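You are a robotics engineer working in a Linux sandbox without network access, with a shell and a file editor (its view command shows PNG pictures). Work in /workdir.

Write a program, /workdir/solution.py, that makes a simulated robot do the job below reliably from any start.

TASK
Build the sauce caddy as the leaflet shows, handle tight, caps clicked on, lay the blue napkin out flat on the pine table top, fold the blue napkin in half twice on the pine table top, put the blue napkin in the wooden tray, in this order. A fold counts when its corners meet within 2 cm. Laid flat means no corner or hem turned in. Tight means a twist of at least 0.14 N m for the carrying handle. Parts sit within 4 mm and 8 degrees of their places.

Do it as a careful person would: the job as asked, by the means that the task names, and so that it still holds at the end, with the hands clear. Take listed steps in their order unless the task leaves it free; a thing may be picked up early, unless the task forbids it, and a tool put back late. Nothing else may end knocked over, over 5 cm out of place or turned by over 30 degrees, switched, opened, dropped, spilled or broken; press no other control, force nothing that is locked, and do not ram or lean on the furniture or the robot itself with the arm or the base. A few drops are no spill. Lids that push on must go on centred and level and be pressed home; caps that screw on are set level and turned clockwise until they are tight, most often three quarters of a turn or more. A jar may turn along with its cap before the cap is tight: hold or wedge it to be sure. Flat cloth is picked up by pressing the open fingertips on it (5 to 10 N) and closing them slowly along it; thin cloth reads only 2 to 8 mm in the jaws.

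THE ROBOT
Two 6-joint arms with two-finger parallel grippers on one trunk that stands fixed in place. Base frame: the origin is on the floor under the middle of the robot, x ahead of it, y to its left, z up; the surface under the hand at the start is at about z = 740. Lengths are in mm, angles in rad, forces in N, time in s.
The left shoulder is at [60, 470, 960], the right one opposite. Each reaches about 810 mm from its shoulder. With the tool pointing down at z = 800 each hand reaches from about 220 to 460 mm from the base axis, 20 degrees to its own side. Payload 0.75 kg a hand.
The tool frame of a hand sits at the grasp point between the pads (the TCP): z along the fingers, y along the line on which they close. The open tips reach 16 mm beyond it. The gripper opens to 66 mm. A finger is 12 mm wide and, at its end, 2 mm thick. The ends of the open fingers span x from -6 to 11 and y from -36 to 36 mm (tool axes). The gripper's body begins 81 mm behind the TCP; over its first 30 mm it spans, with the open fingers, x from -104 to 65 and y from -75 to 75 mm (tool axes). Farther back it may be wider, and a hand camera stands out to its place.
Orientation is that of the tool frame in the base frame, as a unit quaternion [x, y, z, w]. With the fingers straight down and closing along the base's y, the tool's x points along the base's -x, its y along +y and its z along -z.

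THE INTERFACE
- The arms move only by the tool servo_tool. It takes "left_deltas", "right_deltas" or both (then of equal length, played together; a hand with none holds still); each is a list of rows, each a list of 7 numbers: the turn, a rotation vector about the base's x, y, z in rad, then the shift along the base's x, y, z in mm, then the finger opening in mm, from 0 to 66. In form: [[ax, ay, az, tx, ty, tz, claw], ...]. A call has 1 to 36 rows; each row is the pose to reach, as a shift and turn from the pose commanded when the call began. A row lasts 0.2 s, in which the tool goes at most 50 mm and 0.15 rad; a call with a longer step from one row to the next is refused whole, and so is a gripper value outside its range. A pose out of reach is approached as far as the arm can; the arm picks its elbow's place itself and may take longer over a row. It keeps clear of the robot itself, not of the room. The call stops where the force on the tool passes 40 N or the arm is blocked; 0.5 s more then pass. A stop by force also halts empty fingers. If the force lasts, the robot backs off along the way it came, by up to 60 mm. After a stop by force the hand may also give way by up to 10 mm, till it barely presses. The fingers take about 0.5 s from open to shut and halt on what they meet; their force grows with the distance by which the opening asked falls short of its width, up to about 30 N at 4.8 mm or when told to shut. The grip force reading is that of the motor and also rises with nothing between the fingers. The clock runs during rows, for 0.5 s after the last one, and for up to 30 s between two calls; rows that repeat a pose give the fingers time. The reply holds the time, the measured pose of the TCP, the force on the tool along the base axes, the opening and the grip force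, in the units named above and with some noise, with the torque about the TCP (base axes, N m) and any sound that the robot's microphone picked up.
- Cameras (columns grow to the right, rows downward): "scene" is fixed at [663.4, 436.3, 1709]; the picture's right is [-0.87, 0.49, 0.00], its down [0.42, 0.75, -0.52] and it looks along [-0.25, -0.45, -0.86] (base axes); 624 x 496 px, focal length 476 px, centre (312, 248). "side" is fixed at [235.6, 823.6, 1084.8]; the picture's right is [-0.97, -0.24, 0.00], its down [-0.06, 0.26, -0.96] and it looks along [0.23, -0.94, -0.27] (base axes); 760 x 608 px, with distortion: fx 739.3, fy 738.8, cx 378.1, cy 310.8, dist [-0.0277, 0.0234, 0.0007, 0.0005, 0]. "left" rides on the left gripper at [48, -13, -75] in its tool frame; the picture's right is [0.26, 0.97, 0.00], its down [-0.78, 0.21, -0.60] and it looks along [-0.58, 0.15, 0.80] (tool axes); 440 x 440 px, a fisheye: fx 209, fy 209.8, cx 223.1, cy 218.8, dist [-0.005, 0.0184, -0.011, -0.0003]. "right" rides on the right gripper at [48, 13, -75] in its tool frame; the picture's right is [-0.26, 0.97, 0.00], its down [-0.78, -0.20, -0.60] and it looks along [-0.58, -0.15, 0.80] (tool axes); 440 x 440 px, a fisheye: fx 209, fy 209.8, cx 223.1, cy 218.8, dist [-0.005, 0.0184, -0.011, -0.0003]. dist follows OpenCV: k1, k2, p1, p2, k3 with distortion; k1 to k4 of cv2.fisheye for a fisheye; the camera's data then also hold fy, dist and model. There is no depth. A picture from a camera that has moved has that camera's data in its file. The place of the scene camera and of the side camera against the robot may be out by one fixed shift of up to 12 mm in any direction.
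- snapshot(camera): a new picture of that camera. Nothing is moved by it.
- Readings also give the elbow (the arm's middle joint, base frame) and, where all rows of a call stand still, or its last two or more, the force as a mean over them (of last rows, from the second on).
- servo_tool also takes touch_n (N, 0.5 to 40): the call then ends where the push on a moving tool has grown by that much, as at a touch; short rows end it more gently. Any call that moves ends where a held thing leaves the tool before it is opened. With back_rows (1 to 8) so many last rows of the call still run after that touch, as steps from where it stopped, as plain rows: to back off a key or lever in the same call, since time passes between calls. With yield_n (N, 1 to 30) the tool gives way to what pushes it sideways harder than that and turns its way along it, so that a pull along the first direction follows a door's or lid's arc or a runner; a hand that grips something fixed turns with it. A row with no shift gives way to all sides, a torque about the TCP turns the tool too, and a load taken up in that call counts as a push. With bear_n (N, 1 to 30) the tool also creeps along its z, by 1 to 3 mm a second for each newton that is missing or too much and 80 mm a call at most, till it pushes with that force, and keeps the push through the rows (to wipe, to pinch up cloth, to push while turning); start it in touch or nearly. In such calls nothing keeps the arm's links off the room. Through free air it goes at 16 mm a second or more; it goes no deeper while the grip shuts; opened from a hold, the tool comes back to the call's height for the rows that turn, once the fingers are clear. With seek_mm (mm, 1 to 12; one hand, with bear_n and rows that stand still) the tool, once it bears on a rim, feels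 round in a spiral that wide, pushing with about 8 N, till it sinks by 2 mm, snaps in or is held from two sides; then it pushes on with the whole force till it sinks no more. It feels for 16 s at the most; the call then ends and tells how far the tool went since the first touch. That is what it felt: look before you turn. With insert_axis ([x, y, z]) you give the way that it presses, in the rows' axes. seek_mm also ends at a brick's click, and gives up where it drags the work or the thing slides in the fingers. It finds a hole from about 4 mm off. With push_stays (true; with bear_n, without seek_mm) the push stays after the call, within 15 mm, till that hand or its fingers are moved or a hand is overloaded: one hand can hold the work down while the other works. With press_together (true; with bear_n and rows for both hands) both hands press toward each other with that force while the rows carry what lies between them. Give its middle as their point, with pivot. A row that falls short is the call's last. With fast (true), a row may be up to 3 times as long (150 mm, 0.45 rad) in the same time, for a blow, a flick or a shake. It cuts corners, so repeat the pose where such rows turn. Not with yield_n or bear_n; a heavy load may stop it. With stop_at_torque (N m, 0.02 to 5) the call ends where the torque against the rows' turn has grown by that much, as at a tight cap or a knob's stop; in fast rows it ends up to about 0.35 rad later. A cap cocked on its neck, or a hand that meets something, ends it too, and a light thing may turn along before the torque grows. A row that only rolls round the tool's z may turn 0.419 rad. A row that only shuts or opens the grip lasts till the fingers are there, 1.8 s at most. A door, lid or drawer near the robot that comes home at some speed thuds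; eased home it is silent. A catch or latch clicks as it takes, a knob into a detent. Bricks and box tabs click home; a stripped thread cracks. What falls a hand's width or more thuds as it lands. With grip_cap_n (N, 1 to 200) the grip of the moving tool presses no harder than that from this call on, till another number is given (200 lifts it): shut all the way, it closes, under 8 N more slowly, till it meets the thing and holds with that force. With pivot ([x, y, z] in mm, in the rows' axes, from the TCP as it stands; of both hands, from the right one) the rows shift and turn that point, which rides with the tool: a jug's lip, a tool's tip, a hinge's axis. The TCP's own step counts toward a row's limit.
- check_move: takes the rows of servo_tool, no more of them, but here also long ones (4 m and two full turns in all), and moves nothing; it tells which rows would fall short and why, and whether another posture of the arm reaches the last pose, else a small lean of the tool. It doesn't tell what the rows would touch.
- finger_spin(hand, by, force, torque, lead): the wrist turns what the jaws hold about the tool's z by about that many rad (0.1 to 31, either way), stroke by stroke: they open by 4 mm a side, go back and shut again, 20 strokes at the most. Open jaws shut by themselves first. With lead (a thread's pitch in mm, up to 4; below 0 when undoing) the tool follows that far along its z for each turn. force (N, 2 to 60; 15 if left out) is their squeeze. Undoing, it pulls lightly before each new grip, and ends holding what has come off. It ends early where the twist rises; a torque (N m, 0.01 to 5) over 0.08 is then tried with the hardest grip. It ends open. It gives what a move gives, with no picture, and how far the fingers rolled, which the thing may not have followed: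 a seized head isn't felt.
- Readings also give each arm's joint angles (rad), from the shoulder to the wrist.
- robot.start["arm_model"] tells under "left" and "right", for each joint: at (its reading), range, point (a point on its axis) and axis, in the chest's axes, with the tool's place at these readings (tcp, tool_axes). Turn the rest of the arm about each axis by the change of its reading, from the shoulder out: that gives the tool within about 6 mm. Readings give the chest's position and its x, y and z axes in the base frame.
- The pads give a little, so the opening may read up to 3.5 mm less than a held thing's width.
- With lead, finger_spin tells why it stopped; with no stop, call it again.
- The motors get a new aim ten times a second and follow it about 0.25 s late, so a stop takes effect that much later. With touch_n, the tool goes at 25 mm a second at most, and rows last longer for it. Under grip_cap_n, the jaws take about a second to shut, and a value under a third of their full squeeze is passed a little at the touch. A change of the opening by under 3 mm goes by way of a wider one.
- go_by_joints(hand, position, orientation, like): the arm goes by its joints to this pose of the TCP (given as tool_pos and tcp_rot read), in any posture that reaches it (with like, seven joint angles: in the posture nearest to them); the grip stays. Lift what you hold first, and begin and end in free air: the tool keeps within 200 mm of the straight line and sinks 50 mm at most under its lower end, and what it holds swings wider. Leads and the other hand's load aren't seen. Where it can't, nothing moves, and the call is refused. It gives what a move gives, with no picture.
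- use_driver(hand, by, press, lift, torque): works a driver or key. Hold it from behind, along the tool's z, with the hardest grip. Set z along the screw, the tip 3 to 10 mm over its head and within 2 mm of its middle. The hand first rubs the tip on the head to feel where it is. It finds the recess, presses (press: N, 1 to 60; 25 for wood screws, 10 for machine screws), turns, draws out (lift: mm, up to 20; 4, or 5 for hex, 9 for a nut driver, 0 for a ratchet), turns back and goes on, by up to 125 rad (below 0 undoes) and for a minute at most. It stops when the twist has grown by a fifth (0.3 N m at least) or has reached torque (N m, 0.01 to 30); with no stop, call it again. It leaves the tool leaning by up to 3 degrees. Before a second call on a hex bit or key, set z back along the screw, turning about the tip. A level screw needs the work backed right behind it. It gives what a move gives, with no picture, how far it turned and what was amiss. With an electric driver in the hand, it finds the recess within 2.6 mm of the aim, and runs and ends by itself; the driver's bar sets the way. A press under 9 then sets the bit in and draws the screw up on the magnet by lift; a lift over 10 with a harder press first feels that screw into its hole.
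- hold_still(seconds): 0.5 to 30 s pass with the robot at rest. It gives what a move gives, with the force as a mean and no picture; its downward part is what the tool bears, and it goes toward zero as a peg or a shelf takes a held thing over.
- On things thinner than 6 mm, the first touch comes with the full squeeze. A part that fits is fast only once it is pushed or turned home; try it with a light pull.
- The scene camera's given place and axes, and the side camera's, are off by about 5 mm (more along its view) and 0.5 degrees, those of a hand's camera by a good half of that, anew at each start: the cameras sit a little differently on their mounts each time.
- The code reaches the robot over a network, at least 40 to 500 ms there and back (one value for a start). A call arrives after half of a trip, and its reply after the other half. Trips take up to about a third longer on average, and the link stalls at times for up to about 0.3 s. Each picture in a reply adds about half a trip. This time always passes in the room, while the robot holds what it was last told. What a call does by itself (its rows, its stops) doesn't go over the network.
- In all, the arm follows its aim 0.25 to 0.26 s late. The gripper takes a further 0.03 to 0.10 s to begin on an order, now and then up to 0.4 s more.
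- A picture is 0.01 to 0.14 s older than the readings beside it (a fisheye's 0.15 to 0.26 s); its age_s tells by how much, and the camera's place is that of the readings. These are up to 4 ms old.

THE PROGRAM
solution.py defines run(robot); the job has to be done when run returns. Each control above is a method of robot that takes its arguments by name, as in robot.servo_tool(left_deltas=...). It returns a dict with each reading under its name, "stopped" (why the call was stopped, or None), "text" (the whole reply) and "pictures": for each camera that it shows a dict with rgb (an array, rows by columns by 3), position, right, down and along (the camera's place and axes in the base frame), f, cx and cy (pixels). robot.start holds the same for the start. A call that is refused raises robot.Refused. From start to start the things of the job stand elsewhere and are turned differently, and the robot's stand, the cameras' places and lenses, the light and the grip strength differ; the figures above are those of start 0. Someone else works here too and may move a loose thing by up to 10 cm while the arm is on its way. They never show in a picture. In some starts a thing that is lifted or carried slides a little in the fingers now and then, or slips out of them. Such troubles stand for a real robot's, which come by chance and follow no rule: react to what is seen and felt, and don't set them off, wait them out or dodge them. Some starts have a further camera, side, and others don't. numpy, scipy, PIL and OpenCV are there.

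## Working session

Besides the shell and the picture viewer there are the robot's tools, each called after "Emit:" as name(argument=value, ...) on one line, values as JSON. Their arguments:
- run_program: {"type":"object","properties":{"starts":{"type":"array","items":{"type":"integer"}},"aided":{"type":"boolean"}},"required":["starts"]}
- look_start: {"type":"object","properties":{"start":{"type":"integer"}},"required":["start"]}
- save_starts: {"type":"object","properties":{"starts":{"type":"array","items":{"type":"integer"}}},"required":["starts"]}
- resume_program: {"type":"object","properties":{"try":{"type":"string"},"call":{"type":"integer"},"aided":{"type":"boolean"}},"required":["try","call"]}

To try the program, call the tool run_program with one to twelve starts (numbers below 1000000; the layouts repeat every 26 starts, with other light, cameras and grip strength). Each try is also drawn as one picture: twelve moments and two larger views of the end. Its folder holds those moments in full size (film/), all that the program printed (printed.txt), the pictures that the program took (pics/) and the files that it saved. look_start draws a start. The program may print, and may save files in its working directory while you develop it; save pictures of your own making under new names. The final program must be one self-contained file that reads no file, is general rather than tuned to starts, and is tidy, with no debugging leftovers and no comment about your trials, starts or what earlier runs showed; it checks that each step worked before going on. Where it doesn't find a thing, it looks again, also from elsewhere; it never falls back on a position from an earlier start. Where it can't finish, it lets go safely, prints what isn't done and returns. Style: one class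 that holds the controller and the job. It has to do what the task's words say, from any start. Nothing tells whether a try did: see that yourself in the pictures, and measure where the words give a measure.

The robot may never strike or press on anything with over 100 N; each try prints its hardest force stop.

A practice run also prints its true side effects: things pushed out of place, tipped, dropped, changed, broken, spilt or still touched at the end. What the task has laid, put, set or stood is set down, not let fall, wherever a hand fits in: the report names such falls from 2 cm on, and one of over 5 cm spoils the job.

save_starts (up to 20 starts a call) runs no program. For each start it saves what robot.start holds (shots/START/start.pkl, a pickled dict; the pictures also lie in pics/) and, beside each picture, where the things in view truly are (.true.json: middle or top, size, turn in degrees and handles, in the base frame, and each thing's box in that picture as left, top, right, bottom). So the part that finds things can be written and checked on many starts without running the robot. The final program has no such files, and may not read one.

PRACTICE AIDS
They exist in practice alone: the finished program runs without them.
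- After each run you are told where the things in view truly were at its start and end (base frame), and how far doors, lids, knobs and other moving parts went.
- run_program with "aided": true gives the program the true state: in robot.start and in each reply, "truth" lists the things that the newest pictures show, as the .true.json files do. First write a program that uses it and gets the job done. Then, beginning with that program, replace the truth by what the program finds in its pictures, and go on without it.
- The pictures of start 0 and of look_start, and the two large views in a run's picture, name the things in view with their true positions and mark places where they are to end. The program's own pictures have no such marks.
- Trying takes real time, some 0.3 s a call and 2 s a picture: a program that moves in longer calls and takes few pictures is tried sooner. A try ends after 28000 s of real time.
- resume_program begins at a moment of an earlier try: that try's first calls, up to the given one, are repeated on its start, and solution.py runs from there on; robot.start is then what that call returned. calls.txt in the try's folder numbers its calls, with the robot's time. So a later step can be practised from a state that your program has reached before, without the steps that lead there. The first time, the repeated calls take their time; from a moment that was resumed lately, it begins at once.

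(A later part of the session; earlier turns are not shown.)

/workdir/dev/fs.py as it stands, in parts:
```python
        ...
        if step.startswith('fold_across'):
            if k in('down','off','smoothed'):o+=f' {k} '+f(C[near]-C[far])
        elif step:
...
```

Emit:
run_program(starts=[8,34,60,86,112,138,164,190,216,242,268,294], aided=true)

```text
start 8: the program ran to its end; ended at 517 s after 275 calls; force stops 0; side effects: none; picture: runs/088_start8/film.png
truly, at the start (base frame, mm): sauce caddy middle [387.0, 189.0, 760.0], turned 14.0 degrees; red squeeze bottle middle [521.0, 262.0, 787.0], turned -5.0 degrees; yellow squeeze bottle middle [565.0, 385.0, 787.0], turned -21.0 degrees; green squeeze bottle middle [473.0, 333.0, 787.0], turned -176.0 degrees; salt shaker middle [587.0, -340.0, 778.0], turned 22.0 degrees; carrying handle middle [523.0, -261.0, 811.0], turned -173.0 degrees; red nozzle cap middle [544.0, 456.0, 756.0], turned 23.0 degrees; yellow nozzle cap middle [427.0, 426.0, 756.0], turned -20.0 degrees; green nozzle cap middle [573.0, -16.0, 756.0], turned -116.0 degrees; blue napkin middle [447.0, -52.0, 761.0], its own corners [[450.0, -18.0, 741.0], [419.0, -131.0, 742.0], [411.0, -1.0, 741.0], [507.0, 41.0, 740.0]], 19% lying open; pine table top top [590.0, 0.0, 740.0], turned 90.0 degrees; tray top [377.0, -354.0, 745.0], turned -91.0 degrees; wooden tray middle [377.0, -354.0, 751.0], turned -91.0 degrees
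truly, at the end (base frame, mm): sauce caddy middle [364.0, 271.0, 760.0], turned 14.0 degrees; red squeeze bottle middle [521.0, 262.0, 787.0], turned -5.0 degrees; yellow squeeze bottle middle [565.0, 385.0, 787.0], turned -21.0 degrees; green squeeze bottle middle [473.0, 333.0, 787.0], turned -176.0 degrees; salt shaker middle [587.0, -340.0, 778.0], turned 22.0 degrees; carrying handle middle [431.0, -625.0, 811.0], turned 143.0 degrees; red nozzle cap middle [544.0, 456.0, 756.0], turned 23.0 degrees; yellow nozzle cap middle [427.0, 426.0, 756.0], turned -20.0 degrees; green nozzle cap middle [557.0, -627.0, 756.0], turned -99.0 degrees; blue napkin middle [377.0, -367.0, 749.0], its own corners [[443.0, -313.0, 754.0], [449.0, -321.0, 746.0], [445.0, -305.0, 760.0], [451.0, -301.0, 746.0]], 28% lying open; pine table top top [590.0, 0.0, 740.0], turned 90.0 degrees; tray top [377.0, -354.0, 745.0], turned -91.0 degrees; wooden tray middle [377.0, -354.0, 751.0], turned -91.0 degrees

start 34: the program ran to its end; ended at 634 s after 334 calls; force stops 1, the hardest at 40 N; side effects: none; picture: runs/088_start34/film.png
truly, at the start (base frame, mm): sauce caddy middle [387.0, 189.0, 760.0], turned 14.0 degrees; red squeeze bottle middle [521.0, 262.0, 787.0], turned -5.0 degrees; yellow squeeze bottle middle [565.0, 385.0, 787.0], turned -21.0 degrees; green squeeze bottle middle [473.0, 333.0, 787.0], turned -176.0 degrees; salt shaker middle [587.0, -340.0, 778.0], turned 22.0 degrees; carrying handle middle [523.0, -261.0, 811.0], turned -173.0 degrees; red nozzle cap middle [544.0, 456.0, 756.0], turned 23.0 degrees; yellow nozzle cap middle [427.0, 426.0, 756.0], turned -20.0 degrees; green nozzle cap middle [573.0, -16.0, 756.0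], turned -116.0 degrees; blue napkin middle [447.0, -52.0, 761.0], its own corners [[450.0, -18.0, 741.0], [419.0, -131.0, 742.0], [411.0, -1.0, 741.0], [507.0, 41.0, 740.0]], 19% lying open; pine table top top [590.0, 0.0, 740.0], turned 90.0 degrees; tray top [377.0, -354.0, 745.0], turned -91.0 degrees; wooden tray middle [377.0, -354.0, 751.0], turned -91.0 degrees; leaflet middle [765.0, 45.0, 873.0], turned -82.0 degrees
truly, at the end (base frame, mm): sauce caddy middle [365.0, 274.0, 760.0], turned 13.0 degrees; red squeeze bottle middle [521.0, 262.0, 787.0], turned -5.0 degrees; yellow squeeze bottle middle [565.0, 385.0, 787.0], turned -21.0 degrees; green squeeze bottle middle [473.0, 333.0, 787.0], turned -176.0 degrees; salt shaker middle [587.0, -340.0, 778.0], turned 22.0 degrees; carrying handle middle [430.0, -624.0, 811.0], turned 141.0 degrees; yellow nozzle cap middle [427.0, 426.0, 756.0], turned -20.0 degrees; green nozzle cap middle [557.0, -628.0, 756.0], turned -99.0 degrees; blue napkin middle [368.0, -366.0, 749.0], its own corners [[426.0, -290.0, 746.0], [413.0, -304.0, 748.0], [440.0, -298.0, 746.0], [426.0, -308.0, 761.0]], 25% lying open; pine table top top [590.0, 0.0, 740.0], turned 90.0 degrees; tray top [377.0, -354.0, 745.0], turned -91.0 degrees; wooden tray middle [377.0, -354.0, 751.0], turned -91.0 degrees

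start 60: the program ran to its end; ended at 559 s after 270 calls; force stops 0; side effects: none; picture: runs/088_start60/film.png
truly, at the start (base frame, mm): sauce caddy middle [387.0, 189.0, 760.0], turned 14.0 degrees; red squeeze bottle middle [521.0, 262.0, 787.0], turned -5.0 degrees; yellow squeeze bottle middle [565.0, 385.0, 787.0], turned -21.0 degrees; green squeeze bottle middle [473.0, 333.0, 787.0], turned -176.0 degrees; salt shaker middle [587.0, -340.0, 778.0], turned 22.0 degrees; carrying handle middle [523.0, -261.0, 811.0], turned -173.0 degrees; red nozzle cap middle [544.0, 456.0, 756.0], turned 23.0 degrees; yellow nozzle cap middle [427.0, 426.0, 756.0], turned -20.0 degrees; green nozzle cap middle [573.0, -16.0, 756.0], turned -116.0 degrees; blue napkin middle [447.0, -52.0, 761.0], its own corners [[450.0, -18.0, 741.0], [419.0, -131.0, 742.0], [411.0, -1.0, 741.0], [507.0, 41.0, 740.0]], 19% lying open; pine table top top [590.0, 0.0, 740.0], turned 90.0 degrees; tray top [377.0, -354.0, 745.0], turned -91.0 degrees; wooden tray middle [377.0, -354.0, 751.0], turned -91.0 degrees
truly, at the end (base frame, mm): sauce caddy middle [296.0, 248.0, 760.0], turned 30.0 degrees; red squeeze bottle middle [521.0, 262.0, 787.0], turned -5.0 degrees; yellow squeeze bottle middle [565.0, 385.0, 787.0], turned -21.0 degrees; green squeeze bottle middle [473.0, 333.0, 787.0], turned -176.0 degrees; salt shaker middle [587.0, -340.0, 778.0], turned 22.0 degrees; carrying handle middle [429.0, -625.0, 811.0], turned 140.0 degrees; red nozzle cap middle [544.0, 456.0, 756.0], turned 23.0 degrees; yellow nozzle cap middle [427.0, 426.0, 756.0], turned -20.0 degrees; green nozzle cap middle [555.0, -630.0, 756.0], turned -99.0 degrees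; blue napkin middle [442.0, -21.0, 742.0], its own corners [[586.0, 121.0, 741.0], [589.0, -161.0, 752.0], [297.0, -160.0, 744.0], [321.0, 94.0, 741.0]], 95% lying open; pine table top top [590.0, 0.0, 740.0], turned 90.0 degrees; tray top [377.0, -354.0, 745.0], turned -91.0 degrees; wooden tray middle [377.0, -354.0, 751.0], turned -91.0 degrees; leaflet middle [765.0, 45.0, 873.0], turned -82.0 degrees
KeyError: 'time'

start 86: the program ran to its end; ended at 597 s after 251 calls; force stops 1, the hardest at 40 N; side effects: none; picture: runs/088_start86/film.png
truly, at the start (base frame, mm): sauce caddy middle [387.0, 189.0, 760.0], turned 14.0 degrees; red squeeze bottle middle [521.0, 262.0, 787.0], turned -5.0 degrees; yellow squeeze bottle middle [565.0, 385.0, 787.0], turned -21.0 degrees; green squeeze bottle middle [473.0, 333.0, 787.0], turned -176.0 degrees; salt shaker middle [587.0, -340.0, 778.0], turned 22.0 degrees; carrying handle middle [523.0, -261.0, 811.0], turned -173.0 degrees; red nozzle cap middle [544.0, 456.0, 756.0], turned 23.0 degrees; yellow nozzle cap middle [427.0, 426.0, 756.0], turned -20.0 degrees; green nozzle cap middle [573.0, -16.0, 756.0], turned -116.0 degrees; blue napkin middle [447.0, -52.0, 761.0], its own corners [[450.0, -18.0, 741.0], [419.0, -131.0, 742.0], [411.0, -1.0, 741.0], [507.0, 41.0, 740.0]], 19% lying open; pine table top top [590.0, 0.0, 740.0], turned 90.0 degrees; tray top [377.0, -354.0, 745.0], turned -91.0 degrees; wooden tray middle [377.0, -354.0, 751.0], turned -91.0 degrees
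truly, at the end (base frame, mm): sauce caddy middle [365.0, 274.0, 760.0], turned 13.0 degrees; red squeeze bottle middle [521.0, 262.0, 787.0], turned -5.0 degrees; yellow squeeze bottle middle [565.0, 385.0, 787.0], turned -21.0 degrees; green squeeze bottle middle [473.0, 333.0, 787.0], turned -176.0 degrees; salt shaker middle [587.0, -340.0, 778.0], turned 22.0 degrees; carrying handle middle [431.0, -626.0, 811.0], turned 140.0 degrees; red nozzle cap middle [544.0, 456.0, 756.0], turned 23.0 degrees; yellow nozzle cap middle [427.0, 426.0, 756.0], turned -20.0 degrees; green nozzle cap middle [556.0, -627.0, 756.0], turned -97.0 degrees; blue napkin middle [436.0, -12.0, 742.0], its own corners [[297.0, -158.0, 741.0], [305.0, 114.0, 741.0], [578.0, 126.0, 741.0], [580.0, -148.0, 751.0]], 96% lying open; pine table top top [590.0, 0.0, 740.0], turned 90.0 degrees; tray top [377.0, -354.0, 745.0], turned -91.0 degrees; wooden tray middle [377.0, -354.0, 751.0], turned -91.0 degrees; leaflet middle [765.0, 45.0, 873.0], turned -82.0 degrees
KeyError: 'time'

start 112: the program ran to its end; ended at 561 s after 270 calls; force stops 0; side effects: none; picture: runs/088_start112/film.png
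truly, at the start (base frame, mm): sauce caddy middle [387.0, 189.0, 760.0], turned 14.0 degrees; red squeeze bottle middle [521.0, 262.0, 787.0], turned -5.0 degrees; yellow squeeze bottle middle [565.0, 385.0, 787.0], turned -21.0 degrees; green squeeze bottle middle [473.0, 333.0, 787.0], turned -176.0 degrees; salt shaker middle [587.0, -340.0, 778.0], turned 22.0 degrees; carrying handle middle [523.0, -261.0, 811.0], turned -173.0 degrees; red nozzle cap middle [544.0, 456.0, 756.0], turned 23.0 degrees; yellow nozzle cap middle [427.0, 426.0, 756.0], turned -20.0 degrees; green nozzle cap middle [573.0, -16.0, 756.0], turned -116.0 degrees; blue napkin middle [447.0, -52.0, 761.0], its own corners [[450.0, -18.0, 741.0], [419.0, -131.0, 742.0], [411.0, -1.0, 741.0], [507.0, 41.0, 740.0]], 19% lying open; pine table top top [590.0, 0.0, 740.0], turned 90.0 degrees; tray top [377.0, -354.0, 745.0], turned -91.0 degrees; wooden tray middle [377.0, -354.0, 751.0], turned -91.0 degrees
truly, at the end (base frame, mm): sauce caddy middle [365.0, 275.0, 760.0], turned 13.0 degrees; red squeeze bottle middle [521.0, 262.0, 787.0], turned -5.0 degrees; yellow squeeze bottle middle [565.0, 385.0, 787.0], turned -21.0 degrees; green squeeze bottle middle [473.0, 333.0, 787.0], turned -176.0 degrees; salt shaker middle [587.0, -340.0, 778.0], turned 22.0 degrees; carrying handle middle [429.0, -625.0, 811.0], turned 141.0 degrees; red nozzle cap middle [544.0, 456.0, 756.0], turned 23.0 degrees; yellow nozzle cap middle [427.0, 426.0, 756.0], turned -20.0 degrees; green nozzle cap middle [556.0, -630.0, 756.0], turned -99.0 degrees; blue napkin middle [373.0, -363.0, 749.0], its own corners [[438.0, -311.0, 761.0], [444.0, -307.0, 751.0], [440.0, -325.0, 768.0], [420.0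, -299.0, 758.0]], 25% lying open; pine table top top [590.0, 0.0, 740.0], turned 90.0 degrees; tray top [377.0, -354.0, 745.0], turned -91.0 degrees; wooden tray middle [377.0, -354.0, 751.0], turned -91.0 degrees

start 138: the program ran to its end; ended at 490 s after 271 calls; force stops 0; side effects: none; picture: runs/088_start138/film.png
truly, at the start (base frame, mm): sauce caddy middle [387.0, 189.0, 760.0], turned 14.0 degrees; red squeeze bottle middle [521.0, 262.0, 787.0], turned -5.0 degrees; yellow squeeze bottle middle [565.0, 385.0, 787.0], turned -21.0 degrees; green squeeze bottle middle [473.0, 333.0, 787.0], turned -176.0 degrees; salt shaker middle [587.0, -340.0, 778.0], turned 22.0 degrees; carrying handle middle [523.0, -261.0, 811.0], turned -173.0 degrees; red nozzle cap middle [544.0, 456.0, 756.0], turned 23.0 degrees; yellow nozzle cap middle [427.0, 426.0, 756.0], turned -20.0 degrees; green nozzle cap middle [573.0, -16.0, 756.0], turned -116.0 degrees; blue napkin middle [447.0, -52.0, 761.0], its own corners [[450.0, -18.0, 741.0], [419.0, -131.0, 742.0], [411.0, -1.0, 741.0], [507.0, 41.0, 740.0]], 19% lying open; pine table top top [590.0, 0.0, 740.0], turned 90.0 degrees; tray top [377.0, -354.0, 745.0], turned -91.0 degrees; wooden tray middle [377.0, -354.0, 751.0], turned -91.0 degrees
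truly, at the end (base frame, mm): sauce caddy middle [367.0, 274.0, 760.0], turned 13.0 degrees; red squeeze bottle middle [521.0, 262.0, 787.0], turned -5.0 degrees; yellow squeeze bottle middle [565.0, 385.0, 787.0], turned -21.0 degrees; green squeeze bottle middle [473.0, 333.0, 787.0], turned -176.0 degrees; salt shaker middle [587.0, -340.0, 778.0], turned 22.0 degrees; carrying handle middle [428.0, -626.0, 811.0], turned 141.0 degrees; red nozzle cap middle [544.0, 456.0, 756.0], turned 23.0 degrees; yellow nozzle cap middle [427.0, 426.0, 756.0], turned -20.0 degrees; green nozzle cap middle [555.0, -627.0, 756.0], turned -99.0 degrees; blue napkin middle [368.0, -354.0, 751.0], its own corners [[428.0, -293.0, 765.0], [415.0, -283.0, 751.0], [422.0, -353.0, 756.0], [395.0, -283.0, 758.0]], 23% lying open; pine table top top [590.0, 0.0, 740.0], turned 90.0 degrees; tray top [377.0, -354.0, 745.0], turned -91.0 degrees; wooden tray middle [377.0, -354.0, 751.0], turned -91.0 degrees

start 164: the program ran to its end; ended at 585 s after 298 calls; force stops 0; side effects: none; picture: runs/088_start164/film.png
truly, at the start (base frame, mm): sauce caddy middle [387.0, 189.0, 760.0], turned 14.0 degrees; red squeeze bottle middle [521.0, 262.0, 787.0], turned -5.0 degrees; yellow squeeze bottle middle [565.0, 385.0, 787.0], turned -21.0 degrees; green squeeze bottle middle [473.0, 333.0, 787.0], turned -176.0 degrees; salt shaker middle [587.0, -340.0, 778.0], turned 22.0 degrees; carrying handle middle [523.0, -261.0, 811.0], turned -173.0 degrees; red nozzle cap middle [544.0, 456.0, 756.0], turned 23.0 degrees; yellow nozzle cap middle [427.0, 426.0, 756.0], turned -20.0 degrees; green nozzle cap middle [573.0, -16.0, 756.0], turned -116.0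 degrees; blue napkin middle [447.0, -52.0, 761.0], its own corners [[450.0, -18.0, 741.0], [419.0, -131.0, 742.0], [411.0, -1.0, 741.0], [507.0, 41.0, 740.0]], 19% lying open; pine table top top [590.0, 0.0, 740.0], turned 90.0 degrees; tray top [377.0, -354.0, 745.0], turned -91.0 degrees; wooden tray middle [377.0, -354.0, 751.0], turned -91.0 degrees
truly, at the end (base frame, mm): sauce caddy middle [365.0, 273.0, 760.0], turned 13.0 degrees; red squeeze bottle middle [521.0, 262.0, 787.0], turned -5.0 degrees; yellow squeeze bottle middle [565.0, 385.0, 787.0], turned -21.0 degrees; green squeeze bottle middle [473.0, 333.0, 787.0], turned -176.0 degrees; salt shaker middle [587.0, -340.0, 778.0], turned 22.0 degrees; carrying handle middle [429.0, -625.0, 811.0], turned 140.0 degrees; red nozzle cap middle [544.0, 456.0, 756.0], turned 23.0 degrees; yellow nozzle cap middle [427.0, 426.0, 756.0], turned -20.0 degrees; green nozzle cap middle [556.0, -627.0, 756.0], turned -98.0 degrees; blue napkin middle [409.0, -30.0, 741.0], its own corners [[272.0, -170.0, 741.0], [269.0, 120.0, 747.0], [553.0, 108.0, 741.0], [541.0, -170.0, 746.0]], 96% lying open; pine table top top [590.0, 0.0, 740.0], turned 90.0 degrees; tray top [377.0, -354.0, 745.0], turned -91.0 degrees; wooden tray middle [377.0, -354.0, 751.0], turned -91.0 degrees; leaflet middle [765.0, 45.0, 873.0], turned -82.0 degrees
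KeyError: 'time'

start 190: the program ran to its end; ended at 555 s after 284 calls; force stops 0; side effects: none; picture: runs/088_start190/film.png
truly, at the start (base frame, mm): sauce caddy middle [387.0, 189.0, 760.0], turned 14.0 degrees; red squeeze bottle middle [521.0, 262.0, 787.0], turned -5.0 degrees; yellow squeeze bottle middle [565.0, 385.0, 787.0], turned -21.0 degrees; green squeeze bottle middle [473.0, 333.0, 787.0], turned -176.0 degrees; salt shaker middle [587.0, -340.0, 778.0], turned 22.0 degrees; carrying handle middle [523.0, -261.0, 811.0], turned -173.0 degrees; red nozzle cap middle [544.0, 456.0, 756.0], turned 23.0 degrees; yellow nozzle cap middle [427.0, 426.0, 756.0], turned -20.0 degrees; green nozzle cap middle [573.0, -16.0, 756.0], turned -116.0 degrees; blue napkin middle [447.0, -52.0, 761.0], its own corners [[450.0, -18.0, 741.0], [419.0, -131.0, 742.0], [411.0, -1.0, 741.0], [507.0, 41.0, 740.0]], 19% lying open; pine table top top [590.0, 0.0, 740.0], turned 90.0 degrees; tray top [377.0, -354.0, 745.0], turned -91.0 degrees; wooden tray middle [377.0, -354.0, 751.0], turned -91.0 degrees; leaflet middle [765.0, 45.0, 873.0], turned -82.0 degrees
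truly, at the end (base frame, mm): sauce caddy middle [381.0, 275.0, 760.0], turned 13.0 degrees; red squeeze bottle middle [521.0, 262.0, 787.0], turned -5.0 degrees; yellow squeeze bottle middle [565.0, 385.0, 787.0], turned -21.0 degrees; green squeeze bottle middle [473.0, 333.0, 787.0], turned -176.0 degrees; salt shaker middle [587.0, -340.0, 778.0], turned 22.0 degrees; carrying handle middle [429.0, -625.0, 811.0], turned 141.0 degrees; red nozzle cap middle [544.0, 456.0, 756.0], turned 23.0 degrees; yellow nozzle cap middle [427.0, 426.0, 756.0], turned -20.0 degrees; green nozzle cap middle [556.0, -625.0, 756.0], turned -99.0 degrees; blue napkin middle [413.0, -8.0, 742.0], its own corners [[274.0, -141.0, 747.0], [533.0, -106.0, 753.0], [550.0, 56.0, 747.0], [268.0, 56.0, 744.0]], 81% lying open; pine table top top [590.0, 0.0, 740.0], turned 90.0 degrees; tray top [377.0, -354.0, 745.0], turned -91.0 degrees; wooden tray middle [377.0, -354.0, 751.0], turned -91.0 degrees; leaflet middle [765.0, 45.0, 873.0], turned -82.0 degrees
KeyError: 'time'

start 216: the program ran to its end; ended at 566 s after 276 calls; force stops 0; side effects: none; picture: runs/088_start216/film.png
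truly, at the start (base frame, mm): sauce caddy middle [387.0, 189.0, 760.0], turned 14.0 degrees; red squeeze bottle middle [521.0, 262.0, 787.0], turned -5.0 degrees; yellow squeeze bottle middle [565.0, 385.0, 787.0], turned -21.0 degrees; green squeeze bottle middle [473.0, 333.0, 787.0], turned -176.0 degrees; salt shaker middle [587.0, -340.0, 778.0], turned 22.0 degrees; carrying handle middle [523.0, -261.0, 811.0], turned -173.0 degrees; red nozzle cap middle [544.0, 456.0, 756.0], turned 23.0 degrees; yellow nozzle cap middle [427.0, 426.0, 756.0], turned -20.0 degrees; green nozzle cap middle [573.0, -16.0, 756.0], turned -116.0 degrees; blue napkin middle [447.0, -52.0, 761.0], its own corners [[450.0, -18.0, 741.0], [419.0, -131.0, 742.0], [411.0, -1.0, 741.0], [507.0, 41.0, 740.0]], 19% lying open; pine table top top [590.0, 0.0, 740.0], turned 90.0 degrees; tray top [377.0, -354.0, 745.0], turned -91.0 degrees; wooden tray middle [377.0, -354.0, 751.0], turned -91.0 degrees
truly, at the end (base frame, mm): sauce caddy middle [367.0, 273.0, 760.0], turned 13.0 degrees; red squeeze bottle middle [521.0, 262.0, 787.0], turned -5.0 degrees; yellow squeeze bottle middle [565.0, 385.0, 787.0], turned -21.0 degrees; green squeeze bottle middle [473.0, 333.0, 787.0], turned -176.0 degrees; salt shaker middle [587.0, -340.0, 778.0], turned 22.0 degrees; carrying handle middle [427.0, -626.0, 811.0], turned 141.0 degrees; red nozzle cap middle [544.0, 456.0, 756.0], turned 23.0 degrees; yellow nozzle cap middle [427.0, 426.0, 756.0], turned -20.0 degrees; green nozzle cap middle [556.0, -628.0, 756.0], turned -98.0 degrees; blue napkin middle [367.0, -352.0, 749.0], its own corners [[412.0, -280.0, 748.0], [422.0, -280.0, 747.0], [422.0, -281.0, 761.0], [427.0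, -270.0, 746.0]], 27% lying open; pine table top top [590.0, 0.0, 740.0], turned 90.0 degrees; tray top [377.0, -354.0, 745.0], turned -91.0 degrees; wooden tray middle [377.0, -354.0, 751.0], turned -91.0 degrees

start 242: the program ran to its end; ended at 586 s after 248 calls; force stops 2, the hardest at 46 N; side effects: none; picture: runs/088_start242/film.png
truly, at the start (base frame, mm): sauce caddy middle [387.0, 189.0, 760.0], turned 14.0 degrees; red squeeze bottle middle [521.0, 262.0, 787.0], turned -5.0 degrees; yellow squeeze bottle middle [565.0, 385.0, 787.0], turned -21.0 degrees; green squeeze bottle middle [473.0, 333.0, 787.0], turned -176.0 degrees; salt shaker middle [587.0, -340.0, 778.0], turned 22.0 degrees; carrying handle middle [523.0, -261.0, 811.0], turned -173.0 degrees; red nozzle cap middle [544.0, 456.0, 756.0], turned 23.0 degrees; yellow nozzle cap middle [427.0, 426.0, 756.0], turned -20.0 degrees; green nozzle cap middle [573.0, -16.0, 756.0], turned -116.0 degrees; blue napkin middle [447.0, -52.0, 761.0], its own corners [[450.0, -18.0, 741.0], [419.0, -131.0, 742.0], [411.0, -1.0, 741.0], [507.0, 41.0, 740.0]], 19% lying open; pine table top top [590.0, 0.0, 740.0], turned 90.0 degrees; tray top [377.0, -354.0, 745.0], turned -91.0 degrees; wooden tray middle [377.0, -354.0, 751.0], turned -91.0 degrees
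truly, at the end (base frame, mm): sauce caddy middle [364.0, 272.0, 760.0], turned 13.0 degrees; red squeeze bottle middle [521.0, 262.0, 787.0], turned -5.0 degrees; yellow squeeze bottle middle [565.0, 385.0, 787.0], turned -21.0 degrees; green squeeze bottle middle [473.0, 333.0, 787.0], turned -176.0 degrees; salt shaker middle [587.0, -340.0, 778.0], turned 22.0 degrees; carrying handle middle [430.0, -625.0, 811.0], turned 140.0 degrees; red nozzle cap middle [544.0, 456.0, 756.0], turned 23.0 degrees; yellow nozzle cap middle [427.0, 426.0, 756.0], turned -20.0 degrees; blue napkin middle [341.0, 20.0, 745.0], its own corners [[461.0, -74.0, 741.0], [275.0, -150.0, 751.0], [400.0, 89.0, 741.0], [384.0, 185.0, 747.0]], 57% lying open; pine table top top [590.0, 0.0, 740.0], turned 90.0 degrees; tray top [377.0, -354.0, 745.0], turned -91.0 degrees; wooden tray middle [377.0, -354.0, 751.0], turned -91.0 degrees
KeyError: 'time'

start 268: the program ran to its end; ended at 548 s after 258 calls; force stops 0; side effects: none; picture: runs/088_start268/film.png
truly, at the start (base frame, mm): sauce caddy middle [387.0, 189.0, 760.0], turned 14.0 degrees; red squeeze bottle middle [521.0, 262.0, 787.0], turned -5.0 degrees; yellow squeeze bottle middle [565.0, 385.0, 787.0], turned -21.0 degrees; green squeeze bottle middle [473.0, 333.0, 787.0], turned -176.0 degrees; salt shaker middle [587.0, -340.0, 778.0], turned 22.0 degrees; carrying handle middle [523.0, -261.0, 811.0], turned -173.0 degrees; red nozzle cap middle [544.0, 456.0, 756.0], turned 23.0 degrees; yellow nozzle cap middle [427.0, 426.0, 756.0], turned -20.0 degrees; green nozzle cap middle [573.0, -16.0, 756.0], turned -116.0 degrees; blue napkin middle [447.0, -52.0, 761.0], its own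 corners [[450.0, -18.0, 741.0], [419.0, -131.0, 742.0], [411.0, -1.0, 741.0], [507.0, 41.0, 740.0]], 19% lying open; pine table top top [590.0, 0.0, 740.0], turned 90.0 degrees; tray top [377.0, -354.0, 745.0], turned -91.0 degrees; wooden tray middle [377.0, -354.0, 751.0], turned -91.0 degrees
truly, at the end (base frame, mm): sauce caddy middle [366.0, 274.0, 760.0], turned 13.0 degrees; red squeeze bottle middle [521.0, 262.0, 787.0], turned -5.0 degrees; yellow squeeze bottle middle [565.0, 385.0, 787.0], turned -21.0 degrees; green squeeze bottle middle [473.0, 333.0, 787.0], turned -176.0 degrees; salt shaker middle [587.0, -340.0, 778.0], turned 22.0 degrees; carrying handle middle [429.0, -625.0, 811.0], turned 141.0 degrees; red nozzle cap middle [544.0, 456.0, 756.0], turned 23.0 degrees; yellow nozzle cap middle [427.0, 426.0, 756.0], turned -20.0 degrees; green nozzle cap middle [553.0, -627.0, 756.0], turned -98.0 degrees; blue napkin middle [439.0, -30.0, 742.0], its own corners [[297.0, -182.0, 741.0], [294.0, 107.0, 751.0], [580.0, 119.0, 749.0], [585.0, -163.0, 741.0]], 96% lying open; pine table top top [590.0, 0.0, 740.0], turned 90.0 degrees; tray top [377.0, -354.0, 745.0], turned -91.0 degrees; wooden tray middle [377.0, -354.0, 751.0], turned -91.0 degrees; leaflet middle [765.0, 45.0, 873.0], turned -82.0 degrees
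KeyError: 'time'

start 294: the program ran to its end; ended at 600 s after 283 calls; force stops 0; side effects: none; picture: runs/088_start294/film.png
truly, at the start (base frame, mm): sauce caddy middle [387.0, 189.0, 760.0], turned 14.0 degrees; red squeeze bottle middle [521.0, 262.0, 787.0], turned -5.0 degrees; yellow squeeze bottle middle [565.0, 385.0, 787.0], turned -21.0 degrees; green squeeze bottle middle [473.0, 333.0, 787.0], turned -176.0 degrees; salt shaker middle [587.0, -340.0, 778.0], turned 22.0 degrees; carrying handle middle [523.0, -261.0, 811.0], turned -173.0 degrees; red nozzle cap middle [544.0, 456.0, 756.0], turned 23.0 degrees; yellow nozzle cap middle [427.0, 426.0, 756.0], turned -20.0 degrees; green nozzle cap middle [573.0, -16.0, 756.0], turned -116.0 degrees; blue napkin middle [447.0, -52.0, 761.0], its own corners [[450.0, -18.0, 741.0], [419.0, -131.0, 742.0], [411.0, -1.0, 741.0], [507.0, 41.0, 740.0]], 19% lying open; pine table top top [590.0, 0.0, 740.0], turned 90.0 degrees; tray top [377.0, -354.0, 745.0], turned -91.0 degrees; wooden tray middle [377.0, -354.0, 751.0], turned -91.0 degrees
truly, at the end (base frame, mm): sauce caddy middle [366.0, 276.0, 760.0], turned 13.0 degrees; red squeeze bottle middle [521.0, 262.0, 787.0], turned -5.0 degrees; yellow squeeze bottle middle [565.0, 385.0, 787.0], turned -21.0 degrees; green squeeze bottle middle [473.0, 333.0, 787.0], turned -176.0 degrees; salt shaker middle [587.0, -340.0, 778.0], turned 22.0 degrees; carrying handle middle [429.0, -628.0, 811.0], turned 140.0 degrees; red nozzle cap middle [544.0, 456.0, 756.0], turned 23.0 degrees; yellow nozzle cap middle [427.0, 426.0, 756.0], turned -20.0 degrees; green nozzle cap middle [559.0, -629.0, 756.0], turned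 -99.0 degrees; blue napkin middle [370.0, 0.0, 749.0], its own corners [[372.0, 80.0, 752.0], [396.0, -165.0, 754.0], [386.0, -12.0, 743.0], [364.0, 159.0, 753.0]], 44% lying open; pine table top top [590.0, 0.0, 740.0], turned 90.0 degrees; tray top [377.0, -354.0, 745.0], turned -91.0 degrees; wooden tray middle [377.0, -354.0, 751.0], turned -91.0 degrees; leaflet middle [765.0, 45.0, 873.0], turned -82.0 degrees
KeyError: 'time'
```

```bash
cd /workdir/dev; sed -i "s/if k in('down','off','smoothed'):o+=f' {k} '+f(C\[near\]-C\[far\])/if k in('down','open','off'):o+=f' {k} '+f(C[far]-C[near])/" fs.py; python3 fs.py 88
```

```text
== 8
  flat z[0,6,0,0] s[295,292,289,286]
  fold_across A @161 down [[18,-30,4],[32,13,1]] open [[16,-31,0],[34,17,15]] off [[18,-30,13],[15,13,9]] fl11
  fold_along A @197 swivelled [35,18] view [34,18] held [17,18]/252 up [16,16] down [14,16]/38 open [35,15] pressed [29,14] off [29,14]/30 view [29,14] fl24
  tray @248 held [27,15]/29 rim [22,14] mid [24,12] down [15,13]/20 laid [16,13]/22 tray [16,13]
== 34
  flat z[3,0,0,0] s[296,287,283,279]
  fold_across B @221 down [[17,-28,8],[20,22,6]] open [[5,-17,14],[8,12,8]] off [[5,-16,17],[8,11,8]] fl14
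  fold_along B @257 swivelled [23,16] view [24,16] held [31,17]/265 up [34,18] down [33,16]/42 open [32,14] pressed [28,14] off [31,14]/31 view [31,14] fl16
  tray @307 held [28,15]/30 rim [28,15] mid [22,18] down [22,19]/30 laid [23,19]/28 tray [23,19]
== 112
  flat z[0,11,3,8] s[287,288,284,290]
  fold_across A @158 down [[13,-23,15],[23,16,-5]] open [[6,-14,11],[27,23,16]] off [[0,-11,9],[14,13,13]] fl10
  fold_along A @194 swivelled [12,23] view [12,23] held [18,23]/245 up [19,21] down [19,24]/56 open [50,14] pressed [41,14] off [41,14]/42 view [41,14] fl20
  tray @242 held [42,14]/42 rim [42,13] mid [34,12] down [34,13]/34 laid [34,12]/34 tray [34,12]
== 138
  flat z[0,14,0,0] s[262,281,287,284]
  fold_across B @154 down [[14,-24,6],[12,37,1]] open [[12,-25,14],[30,39,16]] off [[23,-21,3],[17,34,22]] fl26
  fold_along B @193 swivelled [35,44] view [34,43] held [39,43]/274 up [141,43] down [104,17]/113 open [102,25] pressed [95,23] off [95,21]/95 view [95,21] fl21
  tray @244 held [95,21]/95 rim [76,23] mid [72,21] down [74,22]/74 laid [75,22]/75 tray [75,22]
== 216
  flat z[0,0,0,1] s[288,287,279,292]
  fold_across A @164 down [[14,-28,7],[31,19,7]] open [[10,-22,13],[35,20,6]] off [[9,-20,15],[23,15,23]] fl19
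  fold_along A @200 swivelled [27,35] view [26,35] held [26,35]/250 up [25,34] down [25,29]/44 open [37,18] pressed [13,9] off [10,8]/34 view [10,8] fl24
  tray @249 held [13,6]/35 rim [14,6] mid [26,10] down [19,10]/19 laid [19,10]/19 tray [19,10]
```

```bash
cd /workdir; ls; ls src; wc -l src/*; ls runs | tail -15
```

```text
dev
pics
runs
shots
solution.py
src
start0
v
10_geometry.py
20_vision.py
25_cloth.py
30_room.py
50_motion.py
60_seeing.py
70_planning.py
80_caddy.py
85_napkin.py
99_run.py
   199 src/10_geometry.py
   391 src/20_vision.py
   167 src/25_cloth.py
    76 src/30_room.py
   154 src/50_motion.py
   287 src/60_seeing.py
   144 src/70_planning.py
   361 src/80_caddy.py
   523 src/85_napkin.py
     3 src/99_run.py
  2305 total
085_start242
086_start242
087_start242
088_start112
088_start138
088_start164
088_start190
088_start216
088_start242
088_start268
088_start294
088_start34
088_start60
088_start8
088_start86
```

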